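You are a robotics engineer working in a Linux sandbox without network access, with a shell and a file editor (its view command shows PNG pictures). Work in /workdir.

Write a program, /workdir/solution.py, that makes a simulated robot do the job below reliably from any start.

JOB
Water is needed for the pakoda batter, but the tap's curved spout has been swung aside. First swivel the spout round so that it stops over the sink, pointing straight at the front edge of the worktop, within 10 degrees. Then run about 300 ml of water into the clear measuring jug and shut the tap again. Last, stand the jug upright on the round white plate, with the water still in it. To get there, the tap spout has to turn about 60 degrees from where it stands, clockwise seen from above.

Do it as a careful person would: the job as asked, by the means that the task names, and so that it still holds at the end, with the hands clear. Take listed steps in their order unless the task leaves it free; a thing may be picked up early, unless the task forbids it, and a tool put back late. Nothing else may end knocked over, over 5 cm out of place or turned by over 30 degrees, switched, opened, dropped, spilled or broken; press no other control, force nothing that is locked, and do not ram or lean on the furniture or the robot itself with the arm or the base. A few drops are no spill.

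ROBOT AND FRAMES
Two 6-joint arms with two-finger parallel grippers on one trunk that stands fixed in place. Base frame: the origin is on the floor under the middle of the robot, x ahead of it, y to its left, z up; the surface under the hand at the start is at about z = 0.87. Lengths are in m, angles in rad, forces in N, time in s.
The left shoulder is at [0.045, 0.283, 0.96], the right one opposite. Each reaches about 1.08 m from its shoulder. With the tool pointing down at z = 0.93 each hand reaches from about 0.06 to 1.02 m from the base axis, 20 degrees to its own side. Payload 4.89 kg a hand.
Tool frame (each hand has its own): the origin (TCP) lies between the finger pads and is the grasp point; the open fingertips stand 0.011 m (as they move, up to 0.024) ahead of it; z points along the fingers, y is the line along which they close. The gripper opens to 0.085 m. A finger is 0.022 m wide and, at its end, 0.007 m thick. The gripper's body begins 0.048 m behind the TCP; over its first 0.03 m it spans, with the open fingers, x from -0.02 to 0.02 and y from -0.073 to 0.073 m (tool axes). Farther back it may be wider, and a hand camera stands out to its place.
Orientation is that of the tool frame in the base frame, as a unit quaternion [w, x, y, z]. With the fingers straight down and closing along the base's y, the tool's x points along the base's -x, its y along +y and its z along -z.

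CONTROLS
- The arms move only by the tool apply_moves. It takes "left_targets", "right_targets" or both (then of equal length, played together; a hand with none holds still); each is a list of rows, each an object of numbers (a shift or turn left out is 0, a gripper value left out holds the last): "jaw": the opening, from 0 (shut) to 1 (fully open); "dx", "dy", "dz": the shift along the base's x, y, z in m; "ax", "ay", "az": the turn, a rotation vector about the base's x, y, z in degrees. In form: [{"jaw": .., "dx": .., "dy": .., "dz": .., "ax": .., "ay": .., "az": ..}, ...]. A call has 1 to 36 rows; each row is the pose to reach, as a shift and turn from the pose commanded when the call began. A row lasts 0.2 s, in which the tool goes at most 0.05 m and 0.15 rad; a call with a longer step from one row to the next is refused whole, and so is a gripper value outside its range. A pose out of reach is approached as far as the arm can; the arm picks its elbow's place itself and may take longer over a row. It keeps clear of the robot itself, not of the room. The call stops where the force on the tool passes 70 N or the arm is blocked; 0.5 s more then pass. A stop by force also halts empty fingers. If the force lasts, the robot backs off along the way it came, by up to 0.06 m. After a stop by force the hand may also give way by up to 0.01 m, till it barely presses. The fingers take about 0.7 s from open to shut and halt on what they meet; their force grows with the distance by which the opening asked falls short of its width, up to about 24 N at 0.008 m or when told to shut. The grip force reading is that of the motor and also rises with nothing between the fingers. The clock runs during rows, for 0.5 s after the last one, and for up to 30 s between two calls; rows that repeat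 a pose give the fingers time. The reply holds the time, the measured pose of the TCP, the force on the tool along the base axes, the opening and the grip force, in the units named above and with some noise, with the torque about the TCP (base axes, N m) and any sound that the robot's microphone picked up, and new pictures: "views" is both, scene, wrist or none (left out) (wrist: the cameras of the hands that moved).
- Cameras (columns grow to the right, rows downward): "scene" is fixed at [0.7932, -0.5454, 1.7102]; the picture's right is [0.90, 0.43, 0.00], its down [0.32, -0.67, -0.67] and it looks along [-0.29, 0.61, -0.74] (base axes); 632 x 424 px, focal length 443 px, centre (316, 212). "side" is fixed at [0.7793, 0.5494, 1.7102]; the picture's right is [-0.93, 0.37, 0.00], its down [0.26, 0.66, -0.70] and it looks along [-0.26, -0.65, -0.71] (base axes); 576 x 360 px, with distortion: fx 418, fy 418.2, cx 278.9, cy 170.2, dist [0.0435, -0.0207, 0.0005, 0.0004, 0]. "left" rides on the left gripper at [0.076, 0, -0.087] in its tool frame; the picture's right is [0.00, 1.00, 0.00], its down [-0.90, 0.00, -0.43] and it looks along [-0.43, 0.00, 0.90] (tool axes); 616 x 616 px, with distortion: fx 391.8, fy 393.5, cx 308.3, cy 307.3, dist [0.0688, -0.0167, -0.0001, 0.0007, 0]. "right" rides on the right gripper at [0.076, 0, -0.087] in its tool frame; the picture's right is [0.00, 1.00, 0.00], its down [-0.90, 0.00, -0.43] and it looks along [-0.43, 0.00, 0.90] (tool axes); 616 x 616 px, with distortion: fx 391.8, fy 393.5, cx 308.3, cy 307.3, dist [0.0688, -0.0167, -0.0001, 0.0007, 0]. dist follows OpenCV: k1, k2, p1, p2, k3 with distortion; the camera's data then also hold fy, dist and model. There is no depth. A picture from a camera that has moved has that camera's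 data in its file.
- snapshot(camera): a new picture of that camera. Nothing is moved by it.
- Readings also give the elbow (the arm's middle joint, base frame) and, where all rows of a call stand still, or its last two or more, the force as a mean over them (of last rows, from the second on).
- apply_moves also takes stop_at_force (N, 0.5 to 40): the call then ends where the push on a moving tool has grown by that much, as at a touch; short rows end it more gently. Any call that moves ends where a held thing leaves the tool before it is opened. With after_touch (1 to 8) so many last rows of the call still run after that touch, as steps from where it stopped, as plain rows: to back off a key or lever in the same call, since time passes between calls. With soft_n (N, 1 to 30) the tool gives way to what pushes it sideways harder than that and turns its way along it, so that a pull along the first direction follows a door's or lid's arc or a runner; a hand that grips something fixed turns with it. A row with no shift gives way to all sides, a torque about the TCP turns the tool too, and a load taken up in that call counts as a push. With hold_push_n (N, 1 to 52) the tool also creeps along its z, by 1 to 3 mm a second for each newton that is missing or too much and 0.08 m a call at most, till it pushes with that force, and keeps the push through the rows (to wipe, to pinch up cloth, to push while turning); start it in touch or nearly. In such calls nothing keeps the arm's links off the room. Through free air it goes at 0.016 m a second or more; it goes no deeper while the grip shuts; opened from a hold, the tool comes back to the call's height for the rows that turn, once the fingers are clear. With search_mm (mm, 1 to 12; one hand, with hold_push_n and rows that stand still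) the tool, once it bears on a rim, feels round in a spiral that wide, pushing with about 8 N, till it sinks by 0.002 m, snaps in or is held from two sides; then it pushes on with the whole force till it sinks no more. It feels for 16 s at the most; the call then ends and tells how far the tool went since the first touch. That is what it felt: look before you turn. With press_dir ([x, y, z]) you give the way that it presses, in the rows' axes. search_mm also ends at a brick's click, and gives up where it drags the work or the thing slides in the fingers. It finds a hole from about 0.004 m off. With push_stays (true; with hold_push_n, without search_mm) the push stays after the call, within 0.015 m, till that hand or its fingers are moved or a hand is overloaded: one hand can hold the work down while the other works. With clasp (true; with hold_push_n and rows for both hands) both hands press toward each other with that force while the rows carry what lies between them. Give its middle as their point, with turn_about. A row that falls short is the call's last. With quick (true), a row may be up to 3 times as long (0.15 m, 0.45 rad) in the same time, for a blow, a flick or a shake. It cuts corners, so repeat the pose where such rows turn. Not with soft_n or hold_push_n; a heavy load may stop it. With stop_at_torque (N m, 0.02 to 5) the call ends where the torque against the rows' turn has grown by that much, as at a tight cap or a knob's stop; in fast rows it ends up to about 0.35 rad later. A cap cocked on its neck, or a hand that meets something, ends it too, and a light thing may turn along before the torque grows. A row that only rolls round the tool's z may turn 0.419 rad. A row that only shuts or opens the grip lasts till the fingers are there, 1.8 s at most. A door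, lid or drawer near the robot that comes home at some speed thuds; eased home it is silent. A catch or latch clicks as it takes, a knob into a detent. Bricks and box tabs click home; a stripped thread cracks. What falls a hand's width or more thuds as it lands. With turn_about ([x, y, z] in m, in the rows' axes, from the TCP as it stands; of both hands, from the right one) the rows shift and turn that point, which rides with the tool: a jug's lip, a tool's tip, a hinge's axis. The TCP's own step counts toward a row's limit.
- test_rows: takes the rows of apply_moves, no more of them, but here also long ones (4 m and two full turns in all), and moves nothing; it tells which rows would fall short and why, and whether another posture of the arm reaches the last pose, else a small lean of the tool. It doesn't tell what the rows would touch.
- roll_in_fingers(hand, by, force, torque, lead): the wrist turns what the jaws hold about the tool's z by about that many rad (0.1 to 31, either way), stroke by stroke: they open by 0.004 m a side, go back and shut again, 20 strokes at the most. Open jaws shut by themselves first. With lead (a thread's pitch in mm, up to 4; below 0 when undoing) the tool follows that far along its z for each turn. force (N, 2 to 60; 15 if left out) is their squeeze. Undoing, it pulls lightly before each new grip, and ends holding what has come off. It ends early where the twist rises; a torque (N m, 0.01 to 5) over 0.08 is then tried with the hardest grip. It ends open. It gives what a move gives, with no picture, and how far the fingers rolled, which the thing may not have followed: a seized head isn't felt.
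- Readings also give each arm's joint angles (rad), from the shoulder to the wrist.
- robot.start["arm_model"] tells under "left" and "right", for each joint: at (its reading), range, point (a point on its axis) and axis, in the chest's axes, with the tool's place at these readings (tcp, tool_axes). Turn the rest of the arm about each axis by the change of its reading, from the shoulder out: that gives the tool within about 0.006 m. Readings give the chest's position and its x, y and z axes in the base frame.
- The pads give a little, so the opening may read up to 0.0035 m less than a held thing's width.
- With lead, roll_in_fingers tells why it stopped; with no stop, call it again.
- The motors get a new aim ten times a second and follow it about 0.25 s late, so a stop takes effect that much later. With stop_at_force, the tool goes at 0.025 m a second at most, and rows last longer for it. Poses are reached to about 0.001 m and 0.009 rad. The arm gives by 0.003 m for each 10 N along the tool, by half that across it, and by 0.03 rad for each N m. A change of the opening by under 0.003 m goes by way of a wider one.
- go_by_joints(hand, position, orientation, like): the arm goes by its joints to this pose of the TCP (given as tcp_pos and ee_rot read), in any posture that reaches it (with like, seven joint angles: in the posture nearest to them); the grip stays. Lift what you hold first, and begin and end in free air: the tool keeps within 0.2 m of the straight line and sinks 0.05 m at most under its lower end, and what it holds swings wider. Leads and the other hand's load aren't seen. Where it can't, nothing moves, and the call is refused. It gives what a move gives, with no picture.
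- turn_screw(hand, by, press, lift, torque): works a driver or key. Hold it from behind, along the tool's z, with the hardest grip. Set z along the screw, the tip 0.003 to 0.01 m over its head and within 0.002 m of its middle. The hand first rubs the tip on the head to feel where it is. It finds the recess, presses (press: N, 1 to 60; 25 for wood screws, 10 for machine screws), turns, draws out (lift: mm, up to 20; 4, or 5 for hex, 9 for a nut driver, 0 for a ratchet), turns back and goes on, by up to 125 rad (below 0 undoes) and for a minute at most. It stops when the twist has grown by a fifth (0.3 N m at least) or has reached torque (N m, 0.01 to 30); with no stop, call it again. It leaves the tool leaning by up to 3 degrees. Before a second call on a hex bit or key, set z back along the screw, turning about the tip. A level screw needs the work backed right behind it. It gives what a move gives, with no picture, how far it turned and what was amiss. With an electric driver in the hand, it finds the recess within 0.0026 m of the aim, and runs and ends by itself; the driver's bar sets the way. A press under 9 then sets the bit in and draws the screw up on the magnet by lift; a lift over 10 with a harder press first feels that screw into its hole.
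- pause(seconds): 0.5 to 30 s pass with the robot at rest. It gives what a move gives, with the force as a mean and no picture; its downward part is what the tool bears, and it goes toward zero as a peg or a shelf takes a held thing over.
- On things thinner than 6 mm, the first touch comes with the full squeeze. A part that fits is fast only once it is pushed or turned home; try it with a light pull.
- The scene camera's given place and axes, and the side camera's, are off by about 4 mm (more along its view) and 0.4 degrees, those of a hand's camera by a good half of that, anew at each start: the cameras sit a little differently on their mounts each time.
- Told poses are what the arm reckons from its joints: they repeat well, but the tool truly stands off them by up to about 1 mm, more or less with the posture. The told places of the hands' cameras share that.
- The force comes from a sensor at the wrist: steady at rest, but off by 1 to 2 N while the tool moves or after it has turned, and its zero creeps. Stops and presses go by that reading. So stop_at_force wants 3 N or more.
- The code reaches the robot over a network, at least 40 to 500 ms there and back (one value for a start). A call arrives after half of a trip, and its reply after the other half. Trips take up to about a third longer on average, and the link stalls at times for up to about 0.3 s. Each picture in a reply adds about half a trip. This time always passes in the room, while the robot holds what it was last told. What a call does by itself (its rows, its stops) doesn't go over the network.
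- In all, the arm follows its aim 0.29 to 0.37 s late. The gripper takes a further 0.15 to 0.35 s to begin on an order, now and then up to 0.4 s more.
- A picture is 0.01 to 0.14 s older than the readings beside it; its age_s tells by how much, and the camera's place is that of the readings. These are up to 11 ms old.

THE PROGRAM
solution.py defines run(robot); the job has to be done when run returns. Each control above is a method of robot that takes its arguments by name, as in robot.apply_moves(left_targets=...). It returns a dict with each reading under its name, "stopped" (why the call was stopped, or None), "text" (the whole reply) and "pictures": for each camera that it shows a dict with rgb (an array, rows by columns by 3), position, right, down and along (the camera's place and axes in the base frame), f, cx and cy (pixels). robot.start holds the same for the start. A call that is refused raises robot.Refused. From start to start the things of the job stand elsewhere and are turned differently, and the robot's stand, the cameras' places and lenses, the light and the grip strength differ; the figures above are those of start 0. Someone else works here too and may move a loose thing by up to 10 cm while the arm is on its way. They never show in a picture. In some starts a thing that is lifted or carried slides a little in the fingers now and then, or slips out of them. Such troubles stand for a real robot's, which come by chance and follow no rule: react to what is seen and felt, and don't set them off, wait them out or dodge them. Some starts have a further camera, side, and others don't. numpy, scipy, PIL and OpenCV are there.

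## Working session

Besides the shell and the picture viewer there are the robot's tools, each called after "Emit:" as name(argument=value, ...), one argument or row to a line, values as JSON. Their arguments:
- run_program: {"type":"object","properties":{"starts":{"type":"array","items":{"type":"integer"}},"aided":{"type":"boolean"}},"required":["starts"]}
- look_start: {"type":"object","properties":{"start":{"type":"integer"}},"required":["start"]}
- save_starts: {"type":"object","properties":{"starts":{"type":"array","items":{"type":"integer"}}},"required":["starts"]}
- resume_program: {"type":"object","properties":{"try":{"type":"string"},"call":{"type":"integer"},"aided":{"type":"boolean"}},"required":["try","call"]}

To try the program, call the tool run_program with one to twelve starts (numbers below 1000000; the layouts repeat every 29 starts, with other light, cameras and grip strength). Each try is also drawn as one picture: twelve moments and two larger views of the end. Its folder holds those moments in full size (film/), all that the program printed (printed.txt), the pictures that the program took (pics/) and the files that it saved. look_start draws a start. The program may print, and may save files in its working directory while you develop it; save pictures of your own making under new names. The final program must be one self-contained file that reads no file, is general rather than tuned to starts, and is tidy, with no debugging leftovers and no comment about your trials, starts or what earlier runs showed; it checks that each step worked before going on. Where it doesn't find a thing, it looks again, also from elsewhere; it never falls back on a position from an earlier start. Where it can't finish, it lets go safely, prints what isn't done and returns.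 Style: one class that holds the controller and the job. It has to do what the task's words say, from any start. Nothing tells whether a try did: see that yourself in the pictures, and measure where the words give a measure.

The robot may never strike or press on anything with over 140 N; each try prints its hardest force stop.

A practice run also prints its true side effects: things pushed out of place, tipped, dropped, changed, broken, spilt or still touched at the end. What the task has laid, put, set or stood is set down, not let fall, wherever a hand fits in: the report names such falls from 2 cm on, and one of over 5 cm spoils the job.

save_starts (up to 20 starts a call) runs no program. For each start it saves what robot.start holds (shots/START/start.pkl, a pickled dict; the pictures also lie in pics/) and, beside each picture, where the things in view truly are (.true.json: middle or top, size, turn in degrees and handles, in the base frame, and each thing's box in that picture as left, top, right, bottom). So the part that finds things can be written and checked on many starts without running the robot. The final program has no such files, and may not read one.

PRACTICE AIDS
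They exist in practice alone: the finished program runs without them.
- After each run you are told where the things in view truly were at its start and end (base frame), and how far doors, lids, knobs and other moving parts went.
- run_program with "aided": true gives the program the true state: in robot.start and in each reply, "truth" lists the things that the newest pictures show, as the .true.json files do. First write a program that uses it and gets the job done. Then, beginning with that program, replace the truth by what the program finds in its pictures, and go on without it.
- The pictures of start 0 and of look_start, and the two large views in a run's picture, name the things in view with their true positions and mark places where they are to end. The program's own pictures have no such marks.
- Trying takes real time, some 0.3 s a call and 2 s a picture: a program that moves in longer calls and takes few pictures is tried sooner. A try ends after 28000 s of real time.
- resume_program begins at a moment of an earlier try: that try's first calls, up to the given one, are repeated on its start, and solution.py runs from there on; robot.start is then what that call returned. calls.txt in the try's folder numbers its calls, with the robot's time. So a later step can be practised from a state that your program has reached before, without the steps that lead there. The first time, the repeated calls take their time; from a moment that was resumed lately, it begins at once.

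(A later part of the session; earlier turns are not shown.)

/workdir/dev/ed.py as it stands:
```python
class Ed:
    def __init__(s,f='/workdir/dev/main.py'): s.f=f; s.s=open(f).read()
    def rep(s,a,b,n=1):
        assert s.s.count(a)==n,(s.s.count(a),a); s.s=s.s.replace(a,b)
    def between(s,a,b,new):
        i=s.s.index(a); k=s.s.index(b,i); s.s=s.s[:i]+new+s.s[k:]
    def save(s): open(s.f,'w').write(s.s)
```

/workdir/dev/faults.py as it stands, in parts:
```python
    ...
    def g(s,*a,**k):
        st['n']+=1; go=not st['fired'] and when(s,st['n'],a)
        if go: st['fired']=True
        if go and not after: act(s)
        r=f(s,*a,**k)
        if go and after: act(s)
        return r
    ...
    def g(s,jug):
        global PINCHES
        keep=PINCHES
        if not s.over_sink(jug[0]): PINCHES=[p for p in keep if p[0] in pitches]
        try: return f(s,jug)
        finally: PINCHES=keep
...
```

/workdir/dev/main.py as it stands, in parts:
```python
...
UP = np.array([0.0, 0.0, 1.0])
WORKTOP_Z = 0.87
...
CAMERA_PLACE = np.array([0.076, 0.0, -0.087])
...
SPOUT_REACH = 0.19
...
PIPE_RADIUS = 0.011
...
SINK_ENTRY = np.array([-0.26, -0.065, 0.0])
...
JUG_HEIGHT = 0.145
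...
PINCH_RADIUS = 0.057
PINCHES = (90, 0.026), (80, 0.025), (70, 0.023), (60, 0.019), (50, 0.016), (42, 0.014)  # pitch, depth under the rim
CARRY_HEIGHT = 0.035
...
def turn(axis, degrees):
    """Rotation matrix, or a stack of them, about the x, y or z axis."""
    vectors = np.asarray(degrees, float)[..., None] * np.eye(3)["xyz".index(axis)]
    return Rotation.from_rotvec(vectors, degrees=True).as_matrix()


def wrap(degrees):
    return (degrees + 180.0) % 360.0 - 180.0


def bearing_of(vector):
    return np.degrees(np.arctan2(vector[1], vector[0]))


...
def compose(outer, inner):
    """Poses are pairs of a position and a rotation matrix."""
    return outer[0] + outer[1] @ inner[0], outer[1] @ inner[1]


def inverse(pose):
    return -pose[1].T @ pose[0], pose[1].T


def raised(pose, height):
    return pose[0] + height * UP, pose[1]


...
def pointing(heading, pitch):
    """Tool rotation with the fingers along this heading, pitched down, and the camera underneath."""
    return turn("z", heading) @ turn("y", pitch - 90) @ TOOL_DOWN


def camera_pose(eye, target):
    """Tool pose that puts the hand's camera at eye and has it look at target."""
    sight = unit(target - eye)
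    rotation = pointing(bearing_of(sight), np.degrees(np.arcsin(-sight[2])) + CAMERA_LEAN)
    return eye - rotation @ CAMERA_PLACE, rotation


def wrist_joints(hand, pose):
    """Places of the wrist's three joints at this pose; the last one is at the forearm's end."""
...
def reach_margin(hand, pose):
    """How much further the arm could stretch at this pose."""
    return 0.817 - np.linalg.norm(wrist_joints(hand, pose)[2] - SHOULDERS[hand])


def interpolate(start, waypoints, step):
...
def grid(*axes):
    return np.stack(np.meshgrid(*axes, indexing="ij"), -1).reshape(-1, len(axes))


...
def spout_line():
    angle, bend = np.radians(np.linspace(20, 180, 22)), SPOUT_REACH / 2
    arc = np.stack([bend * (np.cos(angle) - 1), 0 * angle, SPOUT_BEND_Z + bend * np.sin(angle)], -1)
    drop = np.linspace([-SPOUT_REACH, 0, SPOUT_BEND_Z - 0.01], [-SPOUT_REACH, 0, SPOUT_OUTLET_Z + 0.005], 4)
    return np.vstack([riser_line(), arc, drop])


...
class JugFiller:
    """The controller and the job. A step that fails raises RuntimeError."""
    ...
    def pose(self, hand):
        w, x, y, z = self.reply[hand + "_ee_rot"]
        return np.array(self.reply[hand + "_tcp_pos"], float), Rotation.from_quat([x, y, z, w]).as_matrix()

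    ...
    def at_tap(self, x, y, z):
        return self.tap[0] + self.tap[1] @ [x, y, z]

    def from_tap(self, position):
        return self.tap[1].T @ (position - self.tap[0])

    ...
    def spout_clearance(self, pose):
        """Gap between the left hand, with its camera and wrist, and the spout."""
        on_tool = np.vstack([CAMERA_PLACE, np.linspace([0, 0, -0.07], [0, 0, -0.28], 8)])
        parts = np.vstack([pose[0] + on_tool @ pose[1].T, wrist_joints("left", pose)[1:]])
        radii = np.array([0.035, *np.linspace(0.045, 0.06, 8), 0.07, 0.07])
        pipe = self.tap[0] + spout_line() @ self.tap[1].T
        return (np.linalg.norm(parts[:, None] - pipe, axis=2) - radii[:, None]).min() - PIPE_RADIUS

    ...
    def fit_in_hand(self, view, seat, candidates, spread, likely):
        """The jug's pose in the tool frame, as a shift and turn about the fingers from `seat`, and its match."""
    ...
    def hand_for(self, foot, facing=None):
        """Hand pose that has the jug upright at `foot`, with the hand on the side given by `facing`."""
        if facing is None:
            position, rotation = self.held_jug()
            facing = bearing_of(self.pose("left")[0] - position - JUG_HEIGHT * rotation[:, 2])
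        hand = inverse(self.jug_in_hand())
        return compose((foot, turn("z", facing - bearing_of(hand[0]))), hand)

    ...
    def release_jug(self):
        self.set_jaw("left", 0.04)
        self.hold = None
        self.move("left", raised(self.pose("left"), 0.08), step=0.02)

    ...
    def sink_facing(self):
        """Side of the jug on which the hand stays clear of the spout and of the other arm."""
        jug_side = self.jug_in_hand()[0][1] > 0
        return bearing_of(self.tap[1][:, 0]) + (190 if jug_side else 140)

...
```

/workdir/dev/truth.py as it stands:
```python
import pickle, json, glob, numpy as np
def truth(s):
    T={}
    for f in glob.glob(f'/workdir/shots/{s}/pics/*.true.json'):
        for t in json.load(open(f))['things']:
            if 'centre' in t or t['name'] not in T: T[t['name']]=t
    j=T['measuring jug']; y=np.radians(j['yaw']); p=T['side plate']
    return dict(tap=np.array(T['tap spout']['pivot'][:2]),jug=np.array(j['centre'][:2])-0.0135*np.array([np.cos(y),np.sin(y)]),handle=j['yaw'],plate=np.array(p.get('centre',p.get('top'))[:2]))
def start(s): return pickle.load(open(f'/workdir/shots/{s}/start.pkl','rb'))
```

Emit:
run_program(
  starts=[27,5,4,7,18],
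  aided=true,
)

```text
start 27: the program ran to its end; ended at 201 s after 134 calls; force stops 0; side effects: none; picture: runs/017_start27/film.png
truly, at the start (base frame, m): tap spout middle [0.871, 0.088, 1.142], turned to 60.0 degrees (shut 0.0, open 60.0); measuring jug middle [0.745, -0.225, 0.942], turned -111.0 degrees; side plate top [0.5, -0.21, 0.876], turned -90.0 degrees; side plate middle [0.5, -0.21, 0.88], turned -90.0 degrees
truly, at the end (base frame, m): tap spout middle [0.832, 0.156, 1.142], turned to -0.2 degrees (shut 0.0, open 60.0); measuring jug middle [0.5, -0.227, 0.949], turned -89.0 degrees; side plate middle [0.5, -0.21, 0.88], turned -90.0 degrees; used bowl middle [0.56, 0.63, 0.904], turned -90.0 degrees
truly, parts that move: tap spout turns from 0 (shut) to 60 (open) degrees: 60 at the start, -0.2 to 60 on the way, -0.2 at the end; tap lever turns from 0 (shut) to 40 (open) degrees: 0 at the start, 0 to 0.1 on the way, 0 at the end; kitchen scale tare button slides from 0 (shut) to 2 (open) mm: -0 at the start, -0 to -0 on the way, -0 at the end
scenario far27
The spout stands 0.0 degrees from straight.
The jug holds about 313 ml and the tap is shut.
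The jug stands on the plate.
The spout stands 0.0 degrees from straight.
The job is done.

start 5: the program ran to its end; ended at 536 s after 367 calls; force stops 0; side effects: none; picture: runs/017_start5/film.png
truly, at the start (base frame, m): tap spout middle [0.921, 0.088, 1.142], turned to 60.0 degrees (shut 0.0, open 60.0); measuring jug middle [0.785, -0.185, 0.942], turned -147.0 degrees; side plate top [0.503, -0.211, 0.876], turned 16.0 degrees; side plate middle [0.503, -0.211, 0.88], turned 16.0 degrees
truly, at the end (base frame, m): tap spout middle [0.882, 0.155, 1.142], turned to 0.0 degrees (shut 0.0, open 60.0); measuring jug middle [0.637, 0.098, 0.772], turned -96.0 degrees; side plate top [0.503, -0.211, 0.876], turned 16.0 degrees; side plate middle [0.503, -0.211, 0.88], turned 16.0 degrees
truly, parts that move: tap spout turns from 0 (shut) to 60 (open) degrees: 60 at the start, 0 to 60 on the way, 0 at the end; tap lever turns from 0 (shut) to 40 (open) degrees: 0 at the start, 0 to 0 on the way, 0 at the end; kitchen scale tare button slides from 0 (shut) to 2 (open) mm: -0 at the start, -0 to -0 on the way, -0 at the end
scenario far2
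The spout stands 0.0 degrees from straight.
Trouble: the left hand fell short of its aim.
Trouble: the left hand fell short of its aim.
The spout stands 0.0 degrees from straight.
Trouble: the jug could not be gripped.
The spout stands 0.0 degrees from straight.
Trouble: the jug could not be gripped.
The spout stands 0.0 degrees from straight.
Trouble: the jug could not be gripped.
Not done: run 300 ml into the jug, stand the jug on the plate.

start 4: the program ran to its end; ended at 260 s after 168 calls; force stops 0; side effects: none; picture: runs/017_start4/film.png
truly, at the start (base frame, m): tap spout middle [0.821, 0.138, 1.142], turned to 60.0 degrees (shut 0.0, open 60.0); measuring jug middle [0.696, -0.151, 0.942], turned -177.0 degrees; side plate top [0.45, -0.16, 0.876], turned -90.0 degrees; side plate middle [0.45, -0.16, 0.88], turned -90.0 degrees
truly, at the end (base frame, m): tap spout middle [0.782, 0.204, 1.142], turned to 0.7 degrees (shut 0.0, open 60.0); measuring jug middle [0.447, -0.176, 0.949], turned -95.0 degrees; side plate middle [0.45, -0.16, 0.88], turned -90.0 degrees; used bowl middle [0.51, 0.68, 0.904], turned -90.0 degrees
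truly, parts that move: tap spout turns from 0 (shut) to 60 (open) degrees: 60 at the start, 0.7 to 60 on the way, 0.7 at the end; tap lever turns from 0 (shut) to 40 (open) degrees: 0 at the start, 0 to 0.1 on the way, 0 at the end; kitchen scale tare button slides from 0 (shut) to 2 (open) mm: -0 at the start, -0 to -0 on the way, -0 at the end
scenario drop_sink
The spout stands 1.5 degrees from straight.
Trouble: the jug has left the fingers.
The spout stands 1.5 degrees from straight.
The jug holds about 296 ml and the tap is shut.
The jug stands on the plate.
The spout stands 1.5 degrees from straight.
The job is done.

start 7: the program ran to its end; ended at 156 s after 101 calls; force stops 0; side effects: none; picture: runs/017_start7/film.png
truly, at the start (base frame, m): tap spout middle [0.871, 0.088, 1.142], turned to 60.0 degrees (shut 0.0, open 60.0); measuring jug middle [0.722, -0.187, 0.942], turned 1.0 degrees; side plate top [0.5, -0.21, 0.876], turned -90.0 degrees
truly, at the end (base frame, m): tap spout middle [0.832, 0.156, 1.142], turned to -0.4 degrees (shut 0.0, open 60.0); measuring jug middle [0.514, -0.205, 0.949], turned 17.0 degrees; side plate top [0.5, -0.21, 0.876], turned -90.0 degrees; side plate middle [0.5, -0.21, 0.88], turned -90.0 degrees; used bowl middle [0.56, 0.63, 0.904], turned -90.0 degrees
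truly, parts that move: tap spout turns from 0 (shut) to 60 (open) degrees: 60 at the start, -0.4 to 60 on the way, -0.4 at the end; tap lever turns from 0 (shut) to 40 (open) degrees: 0 at the start, 0 to 1.7 on the way, -0 at the end; kitchen scale tare button slides from 0 (shut) to 2 (open) mm: -0 at the start, -0 to -0 on the way, -0 at the end
scenario weak
The spout stands 0.0 degrees from straight.
The jug holds about 294 ml and the tap is shut.
The jug stands on the plate.
The spout stands 0.0 degrees from straight.
The job is done.

start 18: the program ran to its end; ended at 207 s after 102 calls; force stops 0; side effects: none; picture: runs/017_start18/film.png
truly, at the start (base frame, m): tap spout middle [0.821, 0.188, 1.142], turned to 60.0 degrees (shut 0.0, open 60.0); measuring jug middle [0.696, -0.084, 0.942], turned 178.0 degrees; side plate top [0.399, -0.122, 0.876], turned -92.0 degrees; side plate middle [0.399, -0.122, 0.88], turned -92.0 degrees
truly, at the end (base frame, m): tap spout middle [0.782, 0.257, 1.142], turned to -1.4 degrees (shut 0.0, open 60.0); measuring jug middle [0.383, -0.125, 0.949], turned -162.0 degrees; side plate top [0.399, -0.122, 0.876], turned -92.0 degrees; used bowl middle [0.51, 0.73, 0.904], turned -90.0 degrees
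truly, parts that move: tap spout turns from 0 (shut) to 60 (open) degrees: 60 at the start, -1.4 to 60 on the way, -1.4 at the end; tap lever turns from 0 (shut) to 40 (open) degrees: 0 at the start, 0 to 0.5 on the way, -0 at the end; kitchen scale tare button slides from 0 (shut) to 2 (open) mm: -0 at the start, -0 to -0 on the way, -0 at the end
The spout stands -1.5 degrees from straight.
The jug holds about 300 ml and the tap is shut.
The jug stands on the plate.
The spout stands -1.5 degrees from straight.
The job is done.
```

```bash
cd /workdir; cut -c1-230 runs/017_start5/log.txt | head -90
```

```text
[  0.0] locate sink_outline 0.87 [0.96   0.1547 0.1604] [0.73 0.3  0.48 0.66]
[  5.8] locate sink_outline 0.87 [ 0.9594  0.1543 -0.046 ] [0.53 0.73 0.3  0.48 0.66]
[ 11.0] best_turn spout_outline 60.0 0.61
[ 34.4] best_turn spout_outline 0.0 0.68
[ 43.1] locate jug_body_outline 0.87 [ 0.7968 -0.1799] [0.75 0.62 0.76 0.61]
[ 49.9] locate jug_body_outline 0.87 [ 0.7936 -0.1779] [0.61]
[ 49.9] best_turn jug_outline -148.0 0.74
[ 49.9] plan_pinch bearing 110 pitch 50 heading 23
[ 55.7] locate jug_body_outline 0.87 [ 0.7964 -0.1779] [0.26]
[ 63.5] fit_in_hand [ 1.  2. -1.] [ 0.  0. -0.] 0.4 w 0.008
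[ 67.9] play left None [-0.8, -0.5, -1.5] ['left hand out of reach, approached as far as the arm can: row 4 (row 4: joint 3 at its end (1 is at the shoulder); short by 0.016 m and 0.0 rad)']
[ 67.9] fit_in_hand [-0.  0. -0.] [ 0. -0. -0.] 0.35 w 0.008
[ 67.9] fit_in_hand [ 1.  1. -2.] [ 0. -1. -0.] 0.37 w 0.008
[ 70.2] play left None [-0.6, -0.5, -1.2] ['left hand out of reach, approached as far as the arm can: row 1 (row 1: joint 3 at its end (1 is at the shoulder); short by 0.005 m and 0.0 rad)']
[ 73.2] play left None [0.1, 0.2, -1.8] ['left hand out of reach, approached as far as the arm can: row 10 (row 10: joint 3 at its end (1 is at the shoulder); short by 0.003 m and 0.0 rad)']
[ 74.9] play left stopped in row 4 (left hand): the force on the tool changed by as much as was asked; the commanded pose now li [0.4, -0.3, 0.6] []
[ 78.1] play left None [0.2, 0.0, -1.0] ['left hand out of reach, approached as far as the arm can: row 1 (row 1: joint 3 at its end (1 is at the shoulder); short by 0.009 m and 0.0 rad)']
[ 84.3] best_turn spout_outline 0.0 0.6
[ 90.1] locate jug_body_outline 0.87 [ 0.8236 -0.2514] [0.65 0.53 0.77 0.68]
[ 97.2] locate jug_body_outline 0.87 [ 0.8212 -0.2489] [0.58]
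[ 97.2] best_turn jug_outline -148.0 0.67
[ 97.2] plan_pinch bearing 85 pitch 50 heading -2
[102.5] locate jug_body_outline 0.87 [ 0.8255 -0.2491] [0.29]
[102.5] locate jug_body_outline 0.87 [ 0.8238 -0.249 ] [0.28]
[111.1] fit_in_hand [ 4.  2. -6.] [ 1. -1. -0.] 0.38 w 0.0076
[113.9] fit_in_hand [ 0. -0. -0.] [ 0. -0.  0.] 0.4 w 0.0076
[113.9] fit_in_hand [ 0. -0. -1.] [ 0. -0. -0.] 0.4 w 0.0076
[116.7] fit_in_hand [-0.  0.  0.] [-0. -0. -0.] 0.4 w 0.0076
[116.7] fit_in_hand [-0.  0.  0.] [ 0. -0.  0.] 0.4 w 0.0076
[122.0] fit_in_hand [-1.  1. -0.] [-0.  0. -0.] 0.36 w 0.0076
[122.0] fit_in_hand [-1.  1. -1.] [-0.  0. -0.] 0.36 w 0.0076
[126.0] fit_in_hand [ 0. -0. -0.] [ 0. -0.  0.] 0.36 w 0.0076
[126.0] fit_in_hand [-8.  0.  7.] [-0. -0. -1.] 0.37 w 0.0076
[131.9] play left stopped in row 9 (left hand): the force on the tool changed by as much as was asked; the commanded pose now li [-0.4, 0.4, 0.9] []
[136.1] set_jug_down [0.6993 0.0895 0.698 ] [0.6989 0.089  0.7004]
[136.1] plan_pinch bearing 190 pitch 86 heading -80
[141.4] locate jug_body_outline 0.7 [0.7324 0.1314] [0.09]
[145.1] locate jug_body_outline 0.87 [ 0.658  -0.0411] [0.12 0.07 0.28 0.28]
[145.1] locate jug_body_outline 0.698 [0.6372 0.1146] [0.49 0.24 0.66 0.59]
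[151.3] locate jug_body_outline 0.698 [0.6374 0.1103] [0.58]
[151.3] best_turn jug_outline -96.0 0.61
[151.3] plan_pinch bearing 190 pitch 86 heading -80
[156.4] locate jug_body_outline 0.698 [0.6363 0.113 ] [0.58]
[160.7] play left stopped in row 1 (left hand): the force on the tool changed by as much as was asked; the commanded pose now li [0.8, 0.4, 0.3] []
[167.3] locate jug_body_outline 0.87 [ 0.6583 -0.0302] [0.1  0.03 0.25 0.36]
[167.3] locate jug_body_outline 0.698 [0.6366 0.1136] [0.5  0.58 0.72 0.68]
[173.4] locate jug_body_outline 0.698 [0.6377 0.1096] [0.61]
[173.4] best_turn jug_outline -96.0 0.62
[173.4] plan_pinch bearing 190 pitch 86 heading -80
[178.8] locate jug_body_outline 0.698 [0.6361 0.1129] [0.56]
[178.8] locate jug_body_outline 0.698 [0.636  0.1129] [0.57]
[183.8] play left stopped in row 1 (left hand): the force on the tool changed by as much as was asked; the commanded pose now li [-0.4, 0.0, 0.7] []
[190.5] locate jug_body_outline 0.87 [ 0.658  -0.0302] [0.09 0.03 0.26 0.37]
[190.5] locate jug_body_outline 0.698 [0.6365 0.1136] [0.5  0.58 0.71 0.68]
[196.5] locate jug_body_outline 0.698 [0.6375 0.1101] [0.62]
[196.5] best_turn jug_outline -96.0 0.62
[196.5] plan_pinch bearing 190 pitch 86 heading -80
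[201.7] locate jug_body_outline 0.698 [0.6363 0.1132] [0.59]
[201.7] locate jug_body_outline 0.698 [0.6364 0.1131] [0.56]
[206.9] play left stopped in row 1 (left hand): the force on the tool changed by as much as was asked; the commanded pose now li [0.1, -0.1, 0.0] []
[213.7] locate jug_body_outline 0.87 [ 0.658  -0.0308] [0.1  0.03 0.27 0.36]
[213.7] locate jug_body_outline 0.698 [0.6365 0.1137] [0.51 0.57 0.71 0.69]
[219.7] locate jug_body_outline 0.698 [0.6378 0.1097] [0.6]
[219.7] best_turn jug_outline -96.0 0.61
[219.7] plan_pinch bearing 190 pitch 86 heading -80
[225.1] locate jug_body_outline 0.698 [0.6364 0.113 ] [0.57]
[225.1] locate jug_body_outline 0.698 [0.6364 0.1131] [0.58]
[230.2] play left stopped in row 1 (left hand): the force on the tool changed by as much as was asked; the commanded pose now li [0.4, 0.2, 1.0] []
[242.1] best_turn spout_outline 0.0 0.59
[247.8] locate jug_body_outline 0.87 [ 0.962  -0.2034] [0.21 0.19 0.24 0.26]
[247.8] locate jug_body_outline 0.698 [0.6376 0.1127] [0.49 0.69 0.7  0.64]
[254.5] locate jug_body_outline 0.698 [0.6378 0.1102] [0.61]
[254.5] best_turn jug_outline -96.0 0.62
[254.5] plan_pinch bearing 190 pitch 86 heading -80
[259.9] locate jug_body_outline 0.698 [0.6362 0.1131] [0.57]
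[259.9] locate jug_body_outline 0.698 [0.6362 0.1131] [0.57]
[265.0] play left stopped in row 1 (left hand): the force on the tool changed by as much as was asked; the commanded pose now li [-0.2, -0.3, 0.9] []
[271.7] locate jug_body_outline 0.87 [ 0.6577 -0.0314] [0.11 0.02 0.29 0.36]
[271.7] locate jug_body_outline 0.698 [0.6364 0.114 ] [0.52 0.58 0.7  0.66]
[278.2] locate jug_body_outline 0.698 [0.6376 0.1097] [0.61]
[278.2] best_turn jug_outline -96.0 0.62
[278.2] plan_pinch bearing 190 pitch 86 heading -80
[283.6] locate jug_body_outline 0.698 [0.6363 0.1131] [0.57]
[283.6] locate jug_body_outline 0.698 [0.6363 0.1132] [0.58]
[288.7] play left stopped in row 1 (left hand): the force on the tool changed by as much as was asked; the commanded pose now li [0.1, 0.3, -0.3] []
[295.4] locate jug_body_outline 0.87 [ 0.658  -0.0306] [0.11 0.02 0.27 0.36]
[295.4] locate jug_body_outline 0.698 [0.6363 0.1136] [0.52 0.59 0.71 0.67]
[301.5] locate jug_body_outline 0.698 [0.6374 0.1097] [0.63]
[301.5] best_turn jug_outline -96.0 0.63
[301.5] plan_pinch bearing 190 pitch 86 heading -80
```

View /workdir/runs/017_start5/film.png

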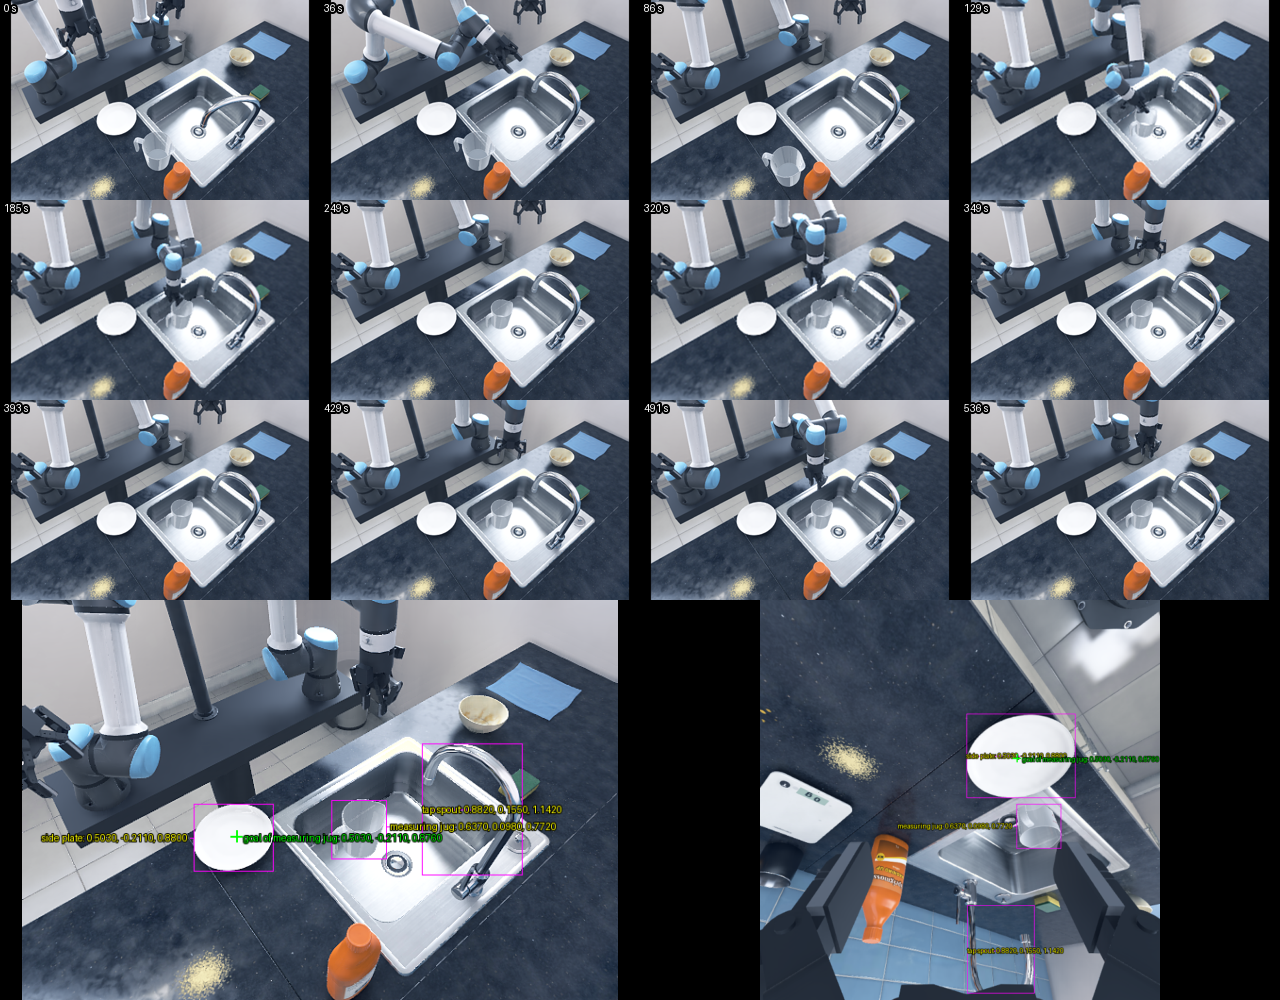

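```bash
cd /workdir/dev; cp main.py main_v5.py; python3 - <<'E'
from ed import Ed
e=Ed()
e.rep('''SINK_FLOOR_Z = -0.172
''','''SINK_MIDDLE = np.array([-0.239, 0.0])
SINK_HALF_SIZE = np.array([0.185, 0.228])
SINK_FLOOR_Z = -0.172
''')
e.rep('''        return self.tap[1].T @ (position - self.tap[0])
''','''        return (position - self.tap[0]) @ self.tap[1]

    def inside_sink(self, position):
        """Level distance from the sink's nearest wall; negative outside."""
        return (SINK_HALF_SIZE - np.abs(self.from_tap(position)[..., :2] - SINK_MIDDLE)).min(-1)

    def over_sink(self, position):
        return self.inside_sink(position) > 0
''')
e.rep('''    def over_sink(self, position):
        x, y, _ = self.from_tap(position)
        return -0.422 < x < -0.058 and abs(y) < 0.228

''','')
e.between("    def spout_clearance(self, pose):","    def fit_in_hand(",'''    def clearance(self, pose):
        """Gap between the left hand, with its camera and wrist, and the spout or the sink's rim."""
        knuckles = [[0, 0.05, -0.045], [0, -0.05, -0.045]]
        on_tool = np.vstack([knuckles, CAMERA_PLACE, np.linspace([0, 0, -0.07], [0, 0, -0.28], 8)])
        parts = np.vstack([pose[0] + on_tool @ pose[1].T, wrist_joints("left", pose)[1:]])
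        radii = np.array([0.025, 0.025, 0.035, *np.linspace(0.045, 0.06, 8), 0.07, 0.07])
        to_spout = np.linalg.norm(self.from_tap(parts)[:, None] - spout_line(), axis=2).min(1) - PIPE_RADIUS
        to_rim = np.hypot(self.inside_sink(parts).clip(0), (parts[:, 2] - WORKTOP_Z).clip(0))
        return (np.minimum(to_spout, to_rim) - radii).min()

    def plan_pinch(self, jug):
        """Pose of the hand in the jug's frame: as steep as the arm reaches, clear of handle, lip and fittings."""
        handle = bearing_of(jug[1][:, 0])
        bearings = np.arange(60, 335 if self.over_sink(jug[0]) else 235, 5)
        for pitch, depth in PINCHES:
            choices = []
            for bearing, side in grid(bearings, [1, -1]):
                free_wall = abs(wrap(2 * (bearing - handle))) / 2
                heading = wrap(bearing + 90 * side)
                if free_wall < 52 or not -140 <= heading <= 60 or (side < 0 and bearing > 180):
                    continue
                at_wall = np.array([PINCH_RADIUS, 0, JUG_HEIGHT - depth]), turn("y", 4) @ pointing(90 * side, pitch)
                hand = compose((jug[0], turn("z", bearing)), at_wall)
                margin = reach_margin("left", raised(hand, 0.07))
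                gap = min(self.clearance(raised(hand, height)) for height in (0.0, 0.07, 0.14))
                if margin > 0.02 and gap > 0.005:
                    misses = sum(abs(wrap(bearing - missed)) < 30 for missed in self.missed_bearings)
                    merit = (1000 * min(margin, 0.05) + 500 * min(gap, 0.04) - 30 * misses
                             - 0.1 * abs(heading + 40) + 0.3 * min(free_wall, 75))
                    choices.append((merit, compose(inverse(jug), hand)))
            if choices:
                return max(choices, key=lambda choice: choice[0])[1]
        raise RuntimeError("the jug stands out of the left hand's reach")

''')
e.rep('''        self.release_jug()
        return False
''','''        self.missed_bearings.append(bearing_of(hand[0] - jug[0]))
        self.release_jug()
        return False
''')
e.rep('''                self.hold = SimpleNamespace(planned=inverse(pinch), first_seen=seen, seen=seen)
''','''                self.hold = SimpleNamespace(planned=inverse(pinch), first_seen=seen, seen=seen)
                self.missed_bearings = []
''')
e.rep('''        self.on_lever = False
        self.lever_home''','''        self.missed_bearings = []  # sides of the jug on which a grip has just failed
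        self.on_lever = False
        self.lever_home''')
e.save()
E
cat > t25.py <<'E'
import sys; sys.path.insert(0,'/workdir/dev')
import main, main_v5, time; from main import *
from truth import truth
import collections
class R: start={'pictures':{}, 'left_ee_rot':[0,0,1,0],'right_ee_rot':[0,0,1,0],'left_tcp_pos':[0,0,0],'right_tcp_pos':[0,0,0]}
rng=np.random.default_rng(0)
def info(j,jug):
    try: p=j.plan_pinch(jug)
    except RuntimeError: return None,(None,)
    h=compose(jug,p)
    return p,(round(np.degrees(np.arcsin(-h[1][2,2]))),round(bearing_of(h[0]-jug[0])%360))
for s in range(29):
    T=truth(s); j=JugFiller(R); o=main_v5.JugFiller(R); j.tap=o.tap=(np.array([*T['tap'],0.87]),np.eye(3))
    jug=(np.array([*T['jug'],0.87]),turn('z',T['handle']))
    a=info(j,jug)[1]; b=info(o,jug)[1]
    if a!=b: print(s,'new',a,'old',b)
foot=j.at_tap(*SINK_ENTRY+SINK_FLOOR_Z*UP)
print([(a,info(j,(foot,turn('z',a)))[1],info(o,(foot,turn('z',a)))[1]) for a in range(0,180,15)])
C=collections.Counter(); bad=[]; G=[]
for k in range(300):
    T=truth(int(rng.choice([2,10,16,24]))); j.tap=(np.array([*T['tap'],0.87]),np.eye(3))
    an=rng.uniform(0,2*np.pi); d=rng.uniform(0.03,0.1); q=SINK_ENTRY+SINK_FLOOR_Z*UP+d*np.array([np.cos(an),np.sin(an),0]); hd=rng.choice([-100,91,29,-150])+rng.uniform(-20,20)
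    J=(j.at_tap(*q),turn('z',hd)); p,a=info(j,J); C[a[0]]+=1
    if p is None: bad.append((q[:2].round(3),round(hd))); continue
    j.hold=SimpleNamespace(planned=inverse(p),first_seen=inverse(p),seen=inverse(p))
    f=j.sink_facing(); goal=j.hand_for(j.at_tap(-SPOUT_REACH,0,SINK_FLOOR_Z+0.03)+turn('z',f)@[0.022,0,0],f)
    path=interpolate(raised(compose(J,p),CARRY_HEIGHT),[goal],0.01); g=min(j.clearance(x) for x in path)
    # jug (handle) against the walls on the way
    hw=min(j.inside_sink(compose(compose(x,inverse(p)),(np.array([0.099,0,0.08]),np.eye(3)))[0]) for x in path)
    G.append((round(g*1000),round(j.clearance(goal)*1000),round(hw*1000),*a,*q[:2].round(3),round(hd)))
print(C,bad); G.sort(); print(*G[:12],sep='\n'); print(sum(g[0]<0 for g in G),sum(g[0]<-10 for g in G),'handle',sum(g[2]<0 for g in G))
E
timeout 550 python3 t25.py
```

```text
[(0, (86, 245), (86, 255)), (15, (86, 120), (86, 270)), (30, (86, 125), (86, 125)), (45, (86, 150), (86, 125)), (60, (86, 155), (86, 165)), (75, (86, 155), (86, 180)), (90, (86, 205), (86, 195)), (105, (86, 210), (86, 210)), (120, (86, 220), (86, 225)), (135, (86, 230), (86, 230)), (150, (86, 230), (86, 230)), (165, (86, 240), (86, 240))]
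Counter({86: 283, 79: 10, None: 5, 42: 1, 70: 1}) [(array([-0.319, -0.08 ]), 108), (array([-0.318, -0.038]), 110), (array([-0.343, -0.115]), -91), (array([-0.311, -0.032]), -80), (array([-0.314, -0.084]), 101)]
(-7, 28, 38, 86, 140, np.float64(-0.185), np.float64(-0.111), 16)
(-4, 28, 93, 86, 150, np.float64(-0.182), np.float64(-0.102), -154)
(-2, 28, 44, 86, 145, np.float64(-0.191), np.float64(-0.092), 18)
(-1, 28, 45, 86, 150, np.float64(-0.188), np.float64(-0.096), 24)
(-1, 28, 105, 86, 150, np.float64(-0.19), np.float64(-0.083), -149)
(0, 28, 85, 86, 150, np.float64(-0.189), np.float64(-0.115), -157)
(2, 28, 29, 86, 265, np.float64(-0.176), np.float64(-0.013), 32)
(3, 28, 68, 86, 125, np.float64(-0.218), np.float64(-0.144), -166)
(3, 28, 129, 86, 265, np.float64(-0.197), np.float64(-0.0), -168)
(4, 28, 73, 86, 150, np.float64(-0.198), np.float64(-0.103), -141)
(7, 28, 85, 86, 150, np.float64(-0.203), np.float64(-0.113), -156)
(9, 28, 65, 86, 150, np.float64(-0.209), np.float64(-0.111), -142)
5 0 handle 13
```

```bash
cd /workdir/dev; python3 - <<'E'
from ed import Ed
e=Ed()
e.rep('''        while reach_margin(hand, camera_pose(eye, target)) < 0.02:
            eye = eye''','''        for _ in range(40):
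            if reach_margin(hand, camera_pose(eye, target)) >= 0.02:
                break
            eye = eye''')
e.save()
E
python3 -m pyflakes main.py 2>&1 | head; awk 'length>120{print FILENAME": "FNR": "length}' main.py; grep -n "spout_clearance\|LEVER_PRESSED_SHUT\|open(\|while " main.py; cp main.py ../solution.py; cp main.py main_v6.py; cd ..; python3 -c "import solution"; md5sum solution.py
```

```text
python3.13: No module named pyflakes
412:        self.hold = None        # how the jug sits in the left hand, while it does
13ce86d7e968a8963bb723fc0bc4ae1c  solution.py
```

Emit:
run_program(
  starts=[118,121,122,126,103,114,111,100,105,109,116,115],
)

```text
start 118: the program ran to its end; ended at 186 s after 111 calls; force stops 0; side effects: none; picture: runs/018_start118/film.png
truly, at the start (base frame, m): tap spout middle [0.921, 0.088, 1.142], turned to 60.0 degrees (shut 0.0, open 60.0); measuring jug middle [0.793, -0.197, 0.942], turned -102.0 degrees; side plate top [0.55, -0.21, 0.876], turned -90.0 degrees
truly, at the end (base frame, m): tap spout middle [0.882, 0.156, 1.142], turned to -0.4 degrees (shut 0.0, open 60.0); measuring jug middle [0.554, -0.222, 0.949], turned -66.0 degrees; side plate middle [0.55, -0.21, 0.88], turned -90.0 degrees; used bowl middle [0.61, 0.63, 0.904], turned -90.0 degrees
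truly, parts that move: tap spout turns from 0 (shut) to 60 (open) degrees: 60 at the start, -0.4 to 60 on the way, -0.4 at the end; tap lever turns from 0 (shut) to 40 (open) degrees: 0 at the start, 0 to 0.6 on the way, 0 at the end; kitchen scale tare button slides from 0 (shut) to 2 (open) mm: -0 at the start, -0 to -0 on the way, -0 at the end
The spout stands 0.0 degrees from straight.
The jug holds about 300 ml and the tap is shut.
The jug stands on the plate.
The spout stands 0.0 degrees from straight.
The job is done.

start 121: the program ran to its end; ended at 209 s after 125 calls; force stops 0; side effects: none; picture: runs/018_start121/film.png
truly, at the start (base frame, m): tap spout middle [0.921, 0.088, 1.142], turned to 60.0 degrees (shut 0.0, open 60.0); measuring jug middle [0.785, -0.185, 0.942], turned -147.0 degrees; side plate top [0.503, -0.211, 0.876], turned 16.0 degrees; side plate middle [0.503, -0.211, 0.88], turned 16.0 degrees
truly, at the end (base frame, m): tap spout middle [0.882, 0.156, 1.142], turned to -0.9 degrees (shut 0.0, open 60.0); measuring jug middle [0.509, -0.222, 0.949], turned -66.0 degrees; side plate middle [0.503, -0.211, 0.88], turned 16.0 degrees; used bowl middle [0.61, 0.63, 0.904], turned -90.0 degrees
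truly, parts that move: tap spout turns from 0 (shut) to 60 (open) degrees: 60 at the start, -0.9 to 60 on the way, -0.9 at the end; tap lever turns from 0 (shut) to 40 (open) degrees: 0 at the start, 0 to 0.5 on the way, -0 at the end; kitchen scale tare button slides from 0 (shut) to 2 (open) mm: -0 at the start, -0 to -0 on the way, -0 at the end
The spout stands -1.5 degrees from straight.
The jug holds about 298 ml and the tap is shut.
The jug stands on the plate.
The spout stands 0.0 degrees from straight.
The job is done.

start 122: the program ran to its end; ended at 204 s after 97 calls; force stops 0; side effects: none; picture: runs/018_start122/film.png
truly, at the start (base frame, m): tap spout middle [0.921, 0.188, 1.142], turned to 60.0 degrees (shut 0.0, open 60.0); measuring jug middle [0.763, -0.096, 0.942], turned 165.0 degrees; side plate top [0.533, -0.091, 0.876], turned -94.0 degrees
truly, at the end (base frame, m): tap spout middle [0.882, 0.255, 1.142], turned to 0.3 degrees (shut 0.0, open 60.0); measuring jug middle [0.519, -0.092, 0.949], turned -165.0 degrees; used bowl middle [0.61, 0.73, 0.904], turned -90.0 degrees
truly, parts that move: tap spout turns from 0 (shut) to 60 (open) degrees: 60 at the start, 0.3 to 60 on the way, 0.3 at the end; tap lever turns from 0 (shut) to 40 (open) degrees: 0 at the start, 0 to 0.1 on the way, -0 at the end; kitchen scale tare button slides from 0 (shut) to 2 (open) mm: -0 at the start, -0 to -0 on the way, -0 at the end
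The spout stands 0.0 degrees from straight.
The jug holds about 321 ml and the tap is shut.
The jug stands on the plate.
The spout stands 0.0 degrees from straight.
The job is done.

start 126: the program ran to its end; ended at 184 s after 113 calls; force stops 0; side effects: none; picture: runs/018_start126/film.png
truly, at the start (base frame, m): tap spout middle [0.871, 0.088, 1.142], turned to 60.0 degrees (shut 0.0, open 60.0); measuring jug middle [0.729, -0.221, 0.942], turned 91.0 degrees; side plate top [0.478, -0.219, 0.876], turned 8.0 degrees
truly, at the end (base frame, m): tap spout middle [0.832, 0.155, 1.142], turned to 0.3 degrees (shut 0.0, open 60.0); measuring jug middle [0.481, -0.207, 0.949], turned 77.0 degrees; side plate middle [0.478, -0.219, 0.88], turned 8.0 degrees; used bowl middle [0.56, 0.63, 0.904], turned -90.0 degrees
truly, parts that move: tap spout turns from 0 (shut) to 60 (open) degrees: 60 at the start, 0.3 to 60 on the way, 0.3 at the end; tap lever turns from 0 (shut) to 40 (open) degrees: 0 at the start, 0 to 0.1 on the way, 0 at the end; kitchen scale tare button slides from 0 (shut) to 2 (open) mm: -0 at the start, -0 to -0 on the way, -0 at the end
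The spout stands 0.0 degrees from straight.
The jug holds about 302 ml and the tap is shut.
The jug stands on the plate.
The spout stands 0.0 degrees from straight.
The job is done.

start 103: the program ran to its end; ended at 200 s after 117 calls; force stops 0; side effects: none; picture: runs/018_start103/film.png
truly, at the start (base frame, m): tap spout middle [0.871, 0.088, 1.142], turned to 60.0 degrees (shut 0.0, open 60.0); measuring jug middle [0.74, -0.213, 0.942], turned -144.0 degrees; side plate top [0.466, -0.205, 0.876], turned -11.0 degrees
truly, at the end (base frame, m): tap spout middle [0.832, 0.157, 1.142], turned to -1.1 degrees (shut 0.0, open 60.0); measuring jug middle [0.471, -0.219, 0.949], turned -64.0 degrees; side plate middle [0.466, -0.205, 0.88], turned -11.0 degrees; used bowl middle [0.56, 0.63, 0.904], turned -90.0 degrees
truly, parts that move: tap spout turns from 0 (shut) to 60 (open) degrees: 60 at the start, -1.1 to 60 on the way, -1.1 at the end; tap lever turns from 0 (shut) to 40 (open) degrees: 0 at the start, 0 to 0.8 on the way, 0 at the end; kitchen scale tare button slides from 0 (shut) to 2 (open) mm: -0 at the start, -0 to -0 on the way, -0 at the end
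The spout stands -1.5 degrees from straight.
The jug holds about 313 ml and the tap is shut.
The jug stands on the plate.
The spout stands -1.5 degrees from straight.
The job is done.

start 114: the program ran to its end; ended at 151 s after 112 calls; force stops 0; side effects: none; picture: runs/018_start114/film.png
truly, at the start (base frame, m): tap spout middle [0.871, 0.088, 1.142], turned to 60.0 degrees (shut 0.0, open 60.0); measuring jug middle [0.745, -0.225, 0.942], turned -111.0 degrees; side plate top [0.5, -0.21, 0.876], turned -90.0 degrees
truly, at the end (base frame, m): tap spout middle [0.832, 0.158, 1.142], turned to -1.8 degrees (shut 0.0, open 60.0); measuring jug middle [0.504, -0.222, 0.949], turned -63.0 degrees; side plate middle [0.5, -0.21, 0.88], turned -90.0 degrees; used bowl middle [0.56, 0.63, 0.904], turned -90.0 degrees
truly, parts that move: tap spout turns from 0 (shut) to 60 (open) degrees: 60 at the start, -1.8 to 60 on the way, -1.8 at the end; tap lever turns from 0 (shut) to 40 (open) degrees: 0 at the start, 0 to 0.9 on the way, -0 at the end; kitchen scale tare button slides from 0 (shut) to 2 (open) mm: -0 at the start, -0 to -0 on the way, -0 at the end
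The spout stands -1.5 degrees from straight.
The jug holds about 319 ml and the tap is shut.
The jug stands on the plate.
The spout stands -1.5 degrees from straight.
The job is done.

start 111: the program ran to its end; ended at 166 s after 109 calls; force stops 0; side effects: none; picture: runs/018_start111/film.png
truly, at the start (base frame, m): tap spout middle [0.921, 0.088, 1.142], turned to 60.0 degrees (shut 0.0, open 60.0); measuring jug middle [0.777, -0.172, 0.942], turned -16.0 degrees; side plate top [0.55, -0.21, 0.876], turned -90.0 degrees; side plate middle [0.55, -0.21, 0.88], turned -90.0 degrees
truly, at the end (base frame, m): tap spout middle [0.882, 0.156, 1.142], turned to -0.9 degrees (shut 0.0, open 60.0); measuring jug middle [0.562, -0.205, 0.949], turned 17.0 degrees; side plate top [0.55, -0.21, 0.876], turned -90.0 degrees; side plate middle [0.55, -0.21, 0.88], turned -90.0 degrees; used bowl middle [0.61, 0.63, 0.904], turned -90.0 degrees
truly, parts that move: tap spout turns from 0 (shut) to 60 (open) degrees: 60 at the start, -0.9 to 60 on the way, -0.9 at the end; tap lever turns from 0 (shut) to 40 (open) degrees: 0 at the start, 0 to 0.4 on the way, -0 at the end; kitchen scale tare button slides from 0 (shut) to 2 (open) mm: -0 at the start, -0 to -0 on the way, -0 at the end
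The spout stands 0.0 degrees from straight.
The jug holds about 302 ml and the tap is shut.
The jug stands on the plate.
The spout stands 0.0 degrees from straight.
The job is done.

start 100: the program ran to its end; ended at 166 s after 97 calls; force stops 0; side effects: none; picture: runs/018_start100/film.png
truly, at the start (base frame, m): tap spout middle [0.821, 0.088, 1.142], turned to 60.0 degrees (shut 0.0, open 60.0); measuring jug middle [0.684, -0.182, 0.942], turned -25.0 degrees; side plate top [0.427, -0.201, 0.876], turned -76.0 degrees; side plate middle [0.427, -0.201, 0.88], turned -76.0 degrees; lid middle [0.84, -0.2, 1.109], turned -90.0 degrees
truly, at the end (base frame, m): tap spout middle [0.782, 0.156, 1.142], turned to -0.3 degrees (shut 0.0, open 60.0); measuring jug middle [0.438, -0.197, 0.949], turned 15.0 degrees; side plate middle [0.427, -0.201, 0.88], turned -76.0 degrees; used bowl middle [0.51, 0.63, 0.904], turned -90.0 degrees
truly, parts that move: tap spout turns from 0 (shut) to 60 (open) degrees: 60 at the start, -0.3 to 60 on the way, -0.3 at the end; tap lever turns from 0 (shut) to 40 (open) degrees: 0 at the start, 0 to 0.2 on the way, 0 at the end; kitchen scale tare button slides from 0 (shut) to 2 (open) mm: -0 at the start, -0 to -0 on the way, -0 at the end
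The spout stands 0.0 degrees from straight.
The jug holds about 302 ml and the tap is shut.
The jug stands on the plate.
The spout stands 0.0 degrees from straight.
The job is done.

start 105: the program ran to its end; ended at 179 s after 109 calls; force stops 0; side effects: none; picture: runs/018_start105/film.png
truly, at the start (base frame, m): tap spout middle [0.821, 0.188, 1.142], turned to 60.0 degrees (shut 0.0, open 60.0); measuring jug middle [0.696, -0.084, 0.942], turned 178.0 degrees; side plate top [0.399, -0.122, 0.876], turned -92.0 degrees; side plate middle [0.399, -0.122, 0.88], turned -92.0 degrees; tap lever middle [0.86, 0.196, 0.942], turned to 0.0 degrees (shut 0.0, open 40.0)
truly, at the end (base frame, m): tap spout middle [0.782, 0.256, 1.142], turned to -0.8 degrees (shut 0.0, open 60.0); measuring jug middle [0.39, -0.133, 0.949], turned -120.0 degrees; side plate top [0.399, -0.122, 0.876], turned -92.0 degrees; used bowl middle [0.51, 0.73, 0.904], turned -90.0 degrees
truly, parts that move: tap spout turns from 0 (shut) to 60 (open) degrees: 60 at the start, -0.8 to 60 on the way, -0.8 at the end; tap lever turns from 0 (shut) to 40 (open) degrees: 0 at the start, 0 to 0.3 on the way, 0 at the end; kitchen scale tare button slides from 0 (shut) to 2 (open) mm: -0 at the start, -0 to -0 on the way, -0 at the end
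The spout stands -1.5 degrees from straight.
The jug holds about 308 ml and the tap is shut.
The jug stands on the plate.
The spout stands -1.5 degrees from straight.
The job is done.

start 109: the program ran to its end; ended at 170 s after 98 calls; force stops 0; side effects: none; picture: runs/018_start109/film.png
truly, at the start (base frame, m): tap spout middle [0.871, 0.088, 1.142], turned to 60.0 degrees (shut 0.0, open 60.0); measuring jug middle [0.674, -0.209, 0.942], turned -87.0 degrees; side plate top [0.473, -0.204, 0.876], turned -93.0 degrees; side plate middle [0.473, -0.204, 0.88], turned -93.0 degrees; lid middle [0.89, -0.2, 1.109], turned -90.0 degrees
truly, at the end (base frame, m): tap spout middle [0.832, 0.156, 1.142], turned to -0.6 degrees (shut 0.0, open 60.0); measuring jug middle [0.481, -0.217, 0.949], turned -58.0 degrees; side plate middle [0.473, -0.204, 0.88], turned -93.0 degrees; used bowl middle [0.56, 0.63, 0.904], turned -90.0 degrees
truly, parts that move: tap spout turns from 0 (shut) to 60 (open) degrees: 60 at the start, -0.6 to 60 on the way, -0.6 at the end; tap lever turns from 0 (shut) to 40 (open) degrees: 0 at the start, 0 to 0.7 on the way, 0 at the end; kitchen scale tare button slides from 0 (shut) to 2 (open) mm: -0 at the start, -0 to -0 on the way, -0 at the end
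The spout stands 0.0 degrees from straight.
The jug holds about 302 ml and the tap is shut.
The jug stands on the plate.
The spout stands 0.0 degrees from straight.
The job is done.

start 116: the program ran to its end; ended at 156 s after 111 calls; force stops 0; side effects: none; picture: runs/018_start116/film.png
truly, at the start (base frame, m): tap spout middle [0.871, 0.138, 1.142], turned to 60.0 degrees (shut 0.0, open 60.0); measuring jug middle [0.7, -0.145, 0.942], turned -113.0 degrees; side plate top [0.459, -0.161, 0.876], turned 0.0 degrees; side plate middle [0.459, -0.161, 0.88], turned 0.0 degrees
truly, at the end (base frame, m): tap spout middle [0.832, 0.206, 1.142], turned to -0.9 degrees (shut 0.0, open 60.0); measuring jug middle [0.462, -0.176, 0.949], turned -68.0 degrees; used bowl middle [0.56, 0.68, 0.904], turned -90.0 degrees; side plate middle [0.459, -0.161, 0.88], turned 0.0 degrees
truly, parts that move: tap spout turns from 0 (shut) to 60 (open) degrees: 60 at the start, -0.9 to 60 on the way, -0.9 at the end; tap lever turns from 0 (shut) to 40 (open) degrees: 0 at the start, 0 to 0.3 on the way, 0 at the end; kitchen scale tare button slides from 0 (shut) to 2 (open) mm: -0 at the start, -0 to -0 on the way, -0 at the end
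The spout stands -1.5 degrees from straight.
The jug holds about 308 ml and the tap is shut.
The jug stands on the plate.
The spout stands -1.5 degrees from straight.
The job is done.

start 115: the program ran to its end; ended at 163 s after 100 calls; force stops 0; side effects: none; picture: runs/018_start115/film.png
truly, at the start (base frame, m): tap spout middle [0.871, 0.138, 1.142], turned to 60.0 degrees (shut 0.0, open 60.0); measuring jug middle [0.727, -0.136, 0.942], turned 105.0 degrees; side plate top [0.5, -0.16, 0.876], turned -90.0 degrees
truly, at the end (base frame, m): tap spout middle [0.832, 0.205, 1.142], turned to 0.0 degrees (shut 0.0, open 60.0); measuring jug middle [0.486, -0.15, 0.949], turned 139.0 degrees; side plate top [0.5, -0.16, 0.876], turned -90.0 degrees; used bowl middle [0.56, 0.68, 0.904], turned -90.0 degrees; side plate middle [0.5, -0.16, 0.88], turned -90.0 degrees
truly, parts that move: tap spout turns from 0 (shut) to 60 (open) degrees: 60 at the start, 0 to 60 on the way, 0 at the end; tap lever turns from 0 (shut) to 40 (open) degrees: 0 at the start, 0 to 0.1 on the way, -0 at the end; kitchen scale tare button slides from 0 (shut) to 2 (open) mm: -0 at the start, -0 to -0 on the way, -0 at the end
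The spout stands 0.0 degrees from straight.
The jug holds about 290 ml and the tap is shut.
The jug stands on the plate.
The spout stands 0.0 degrees from straight.
The job is done.
```

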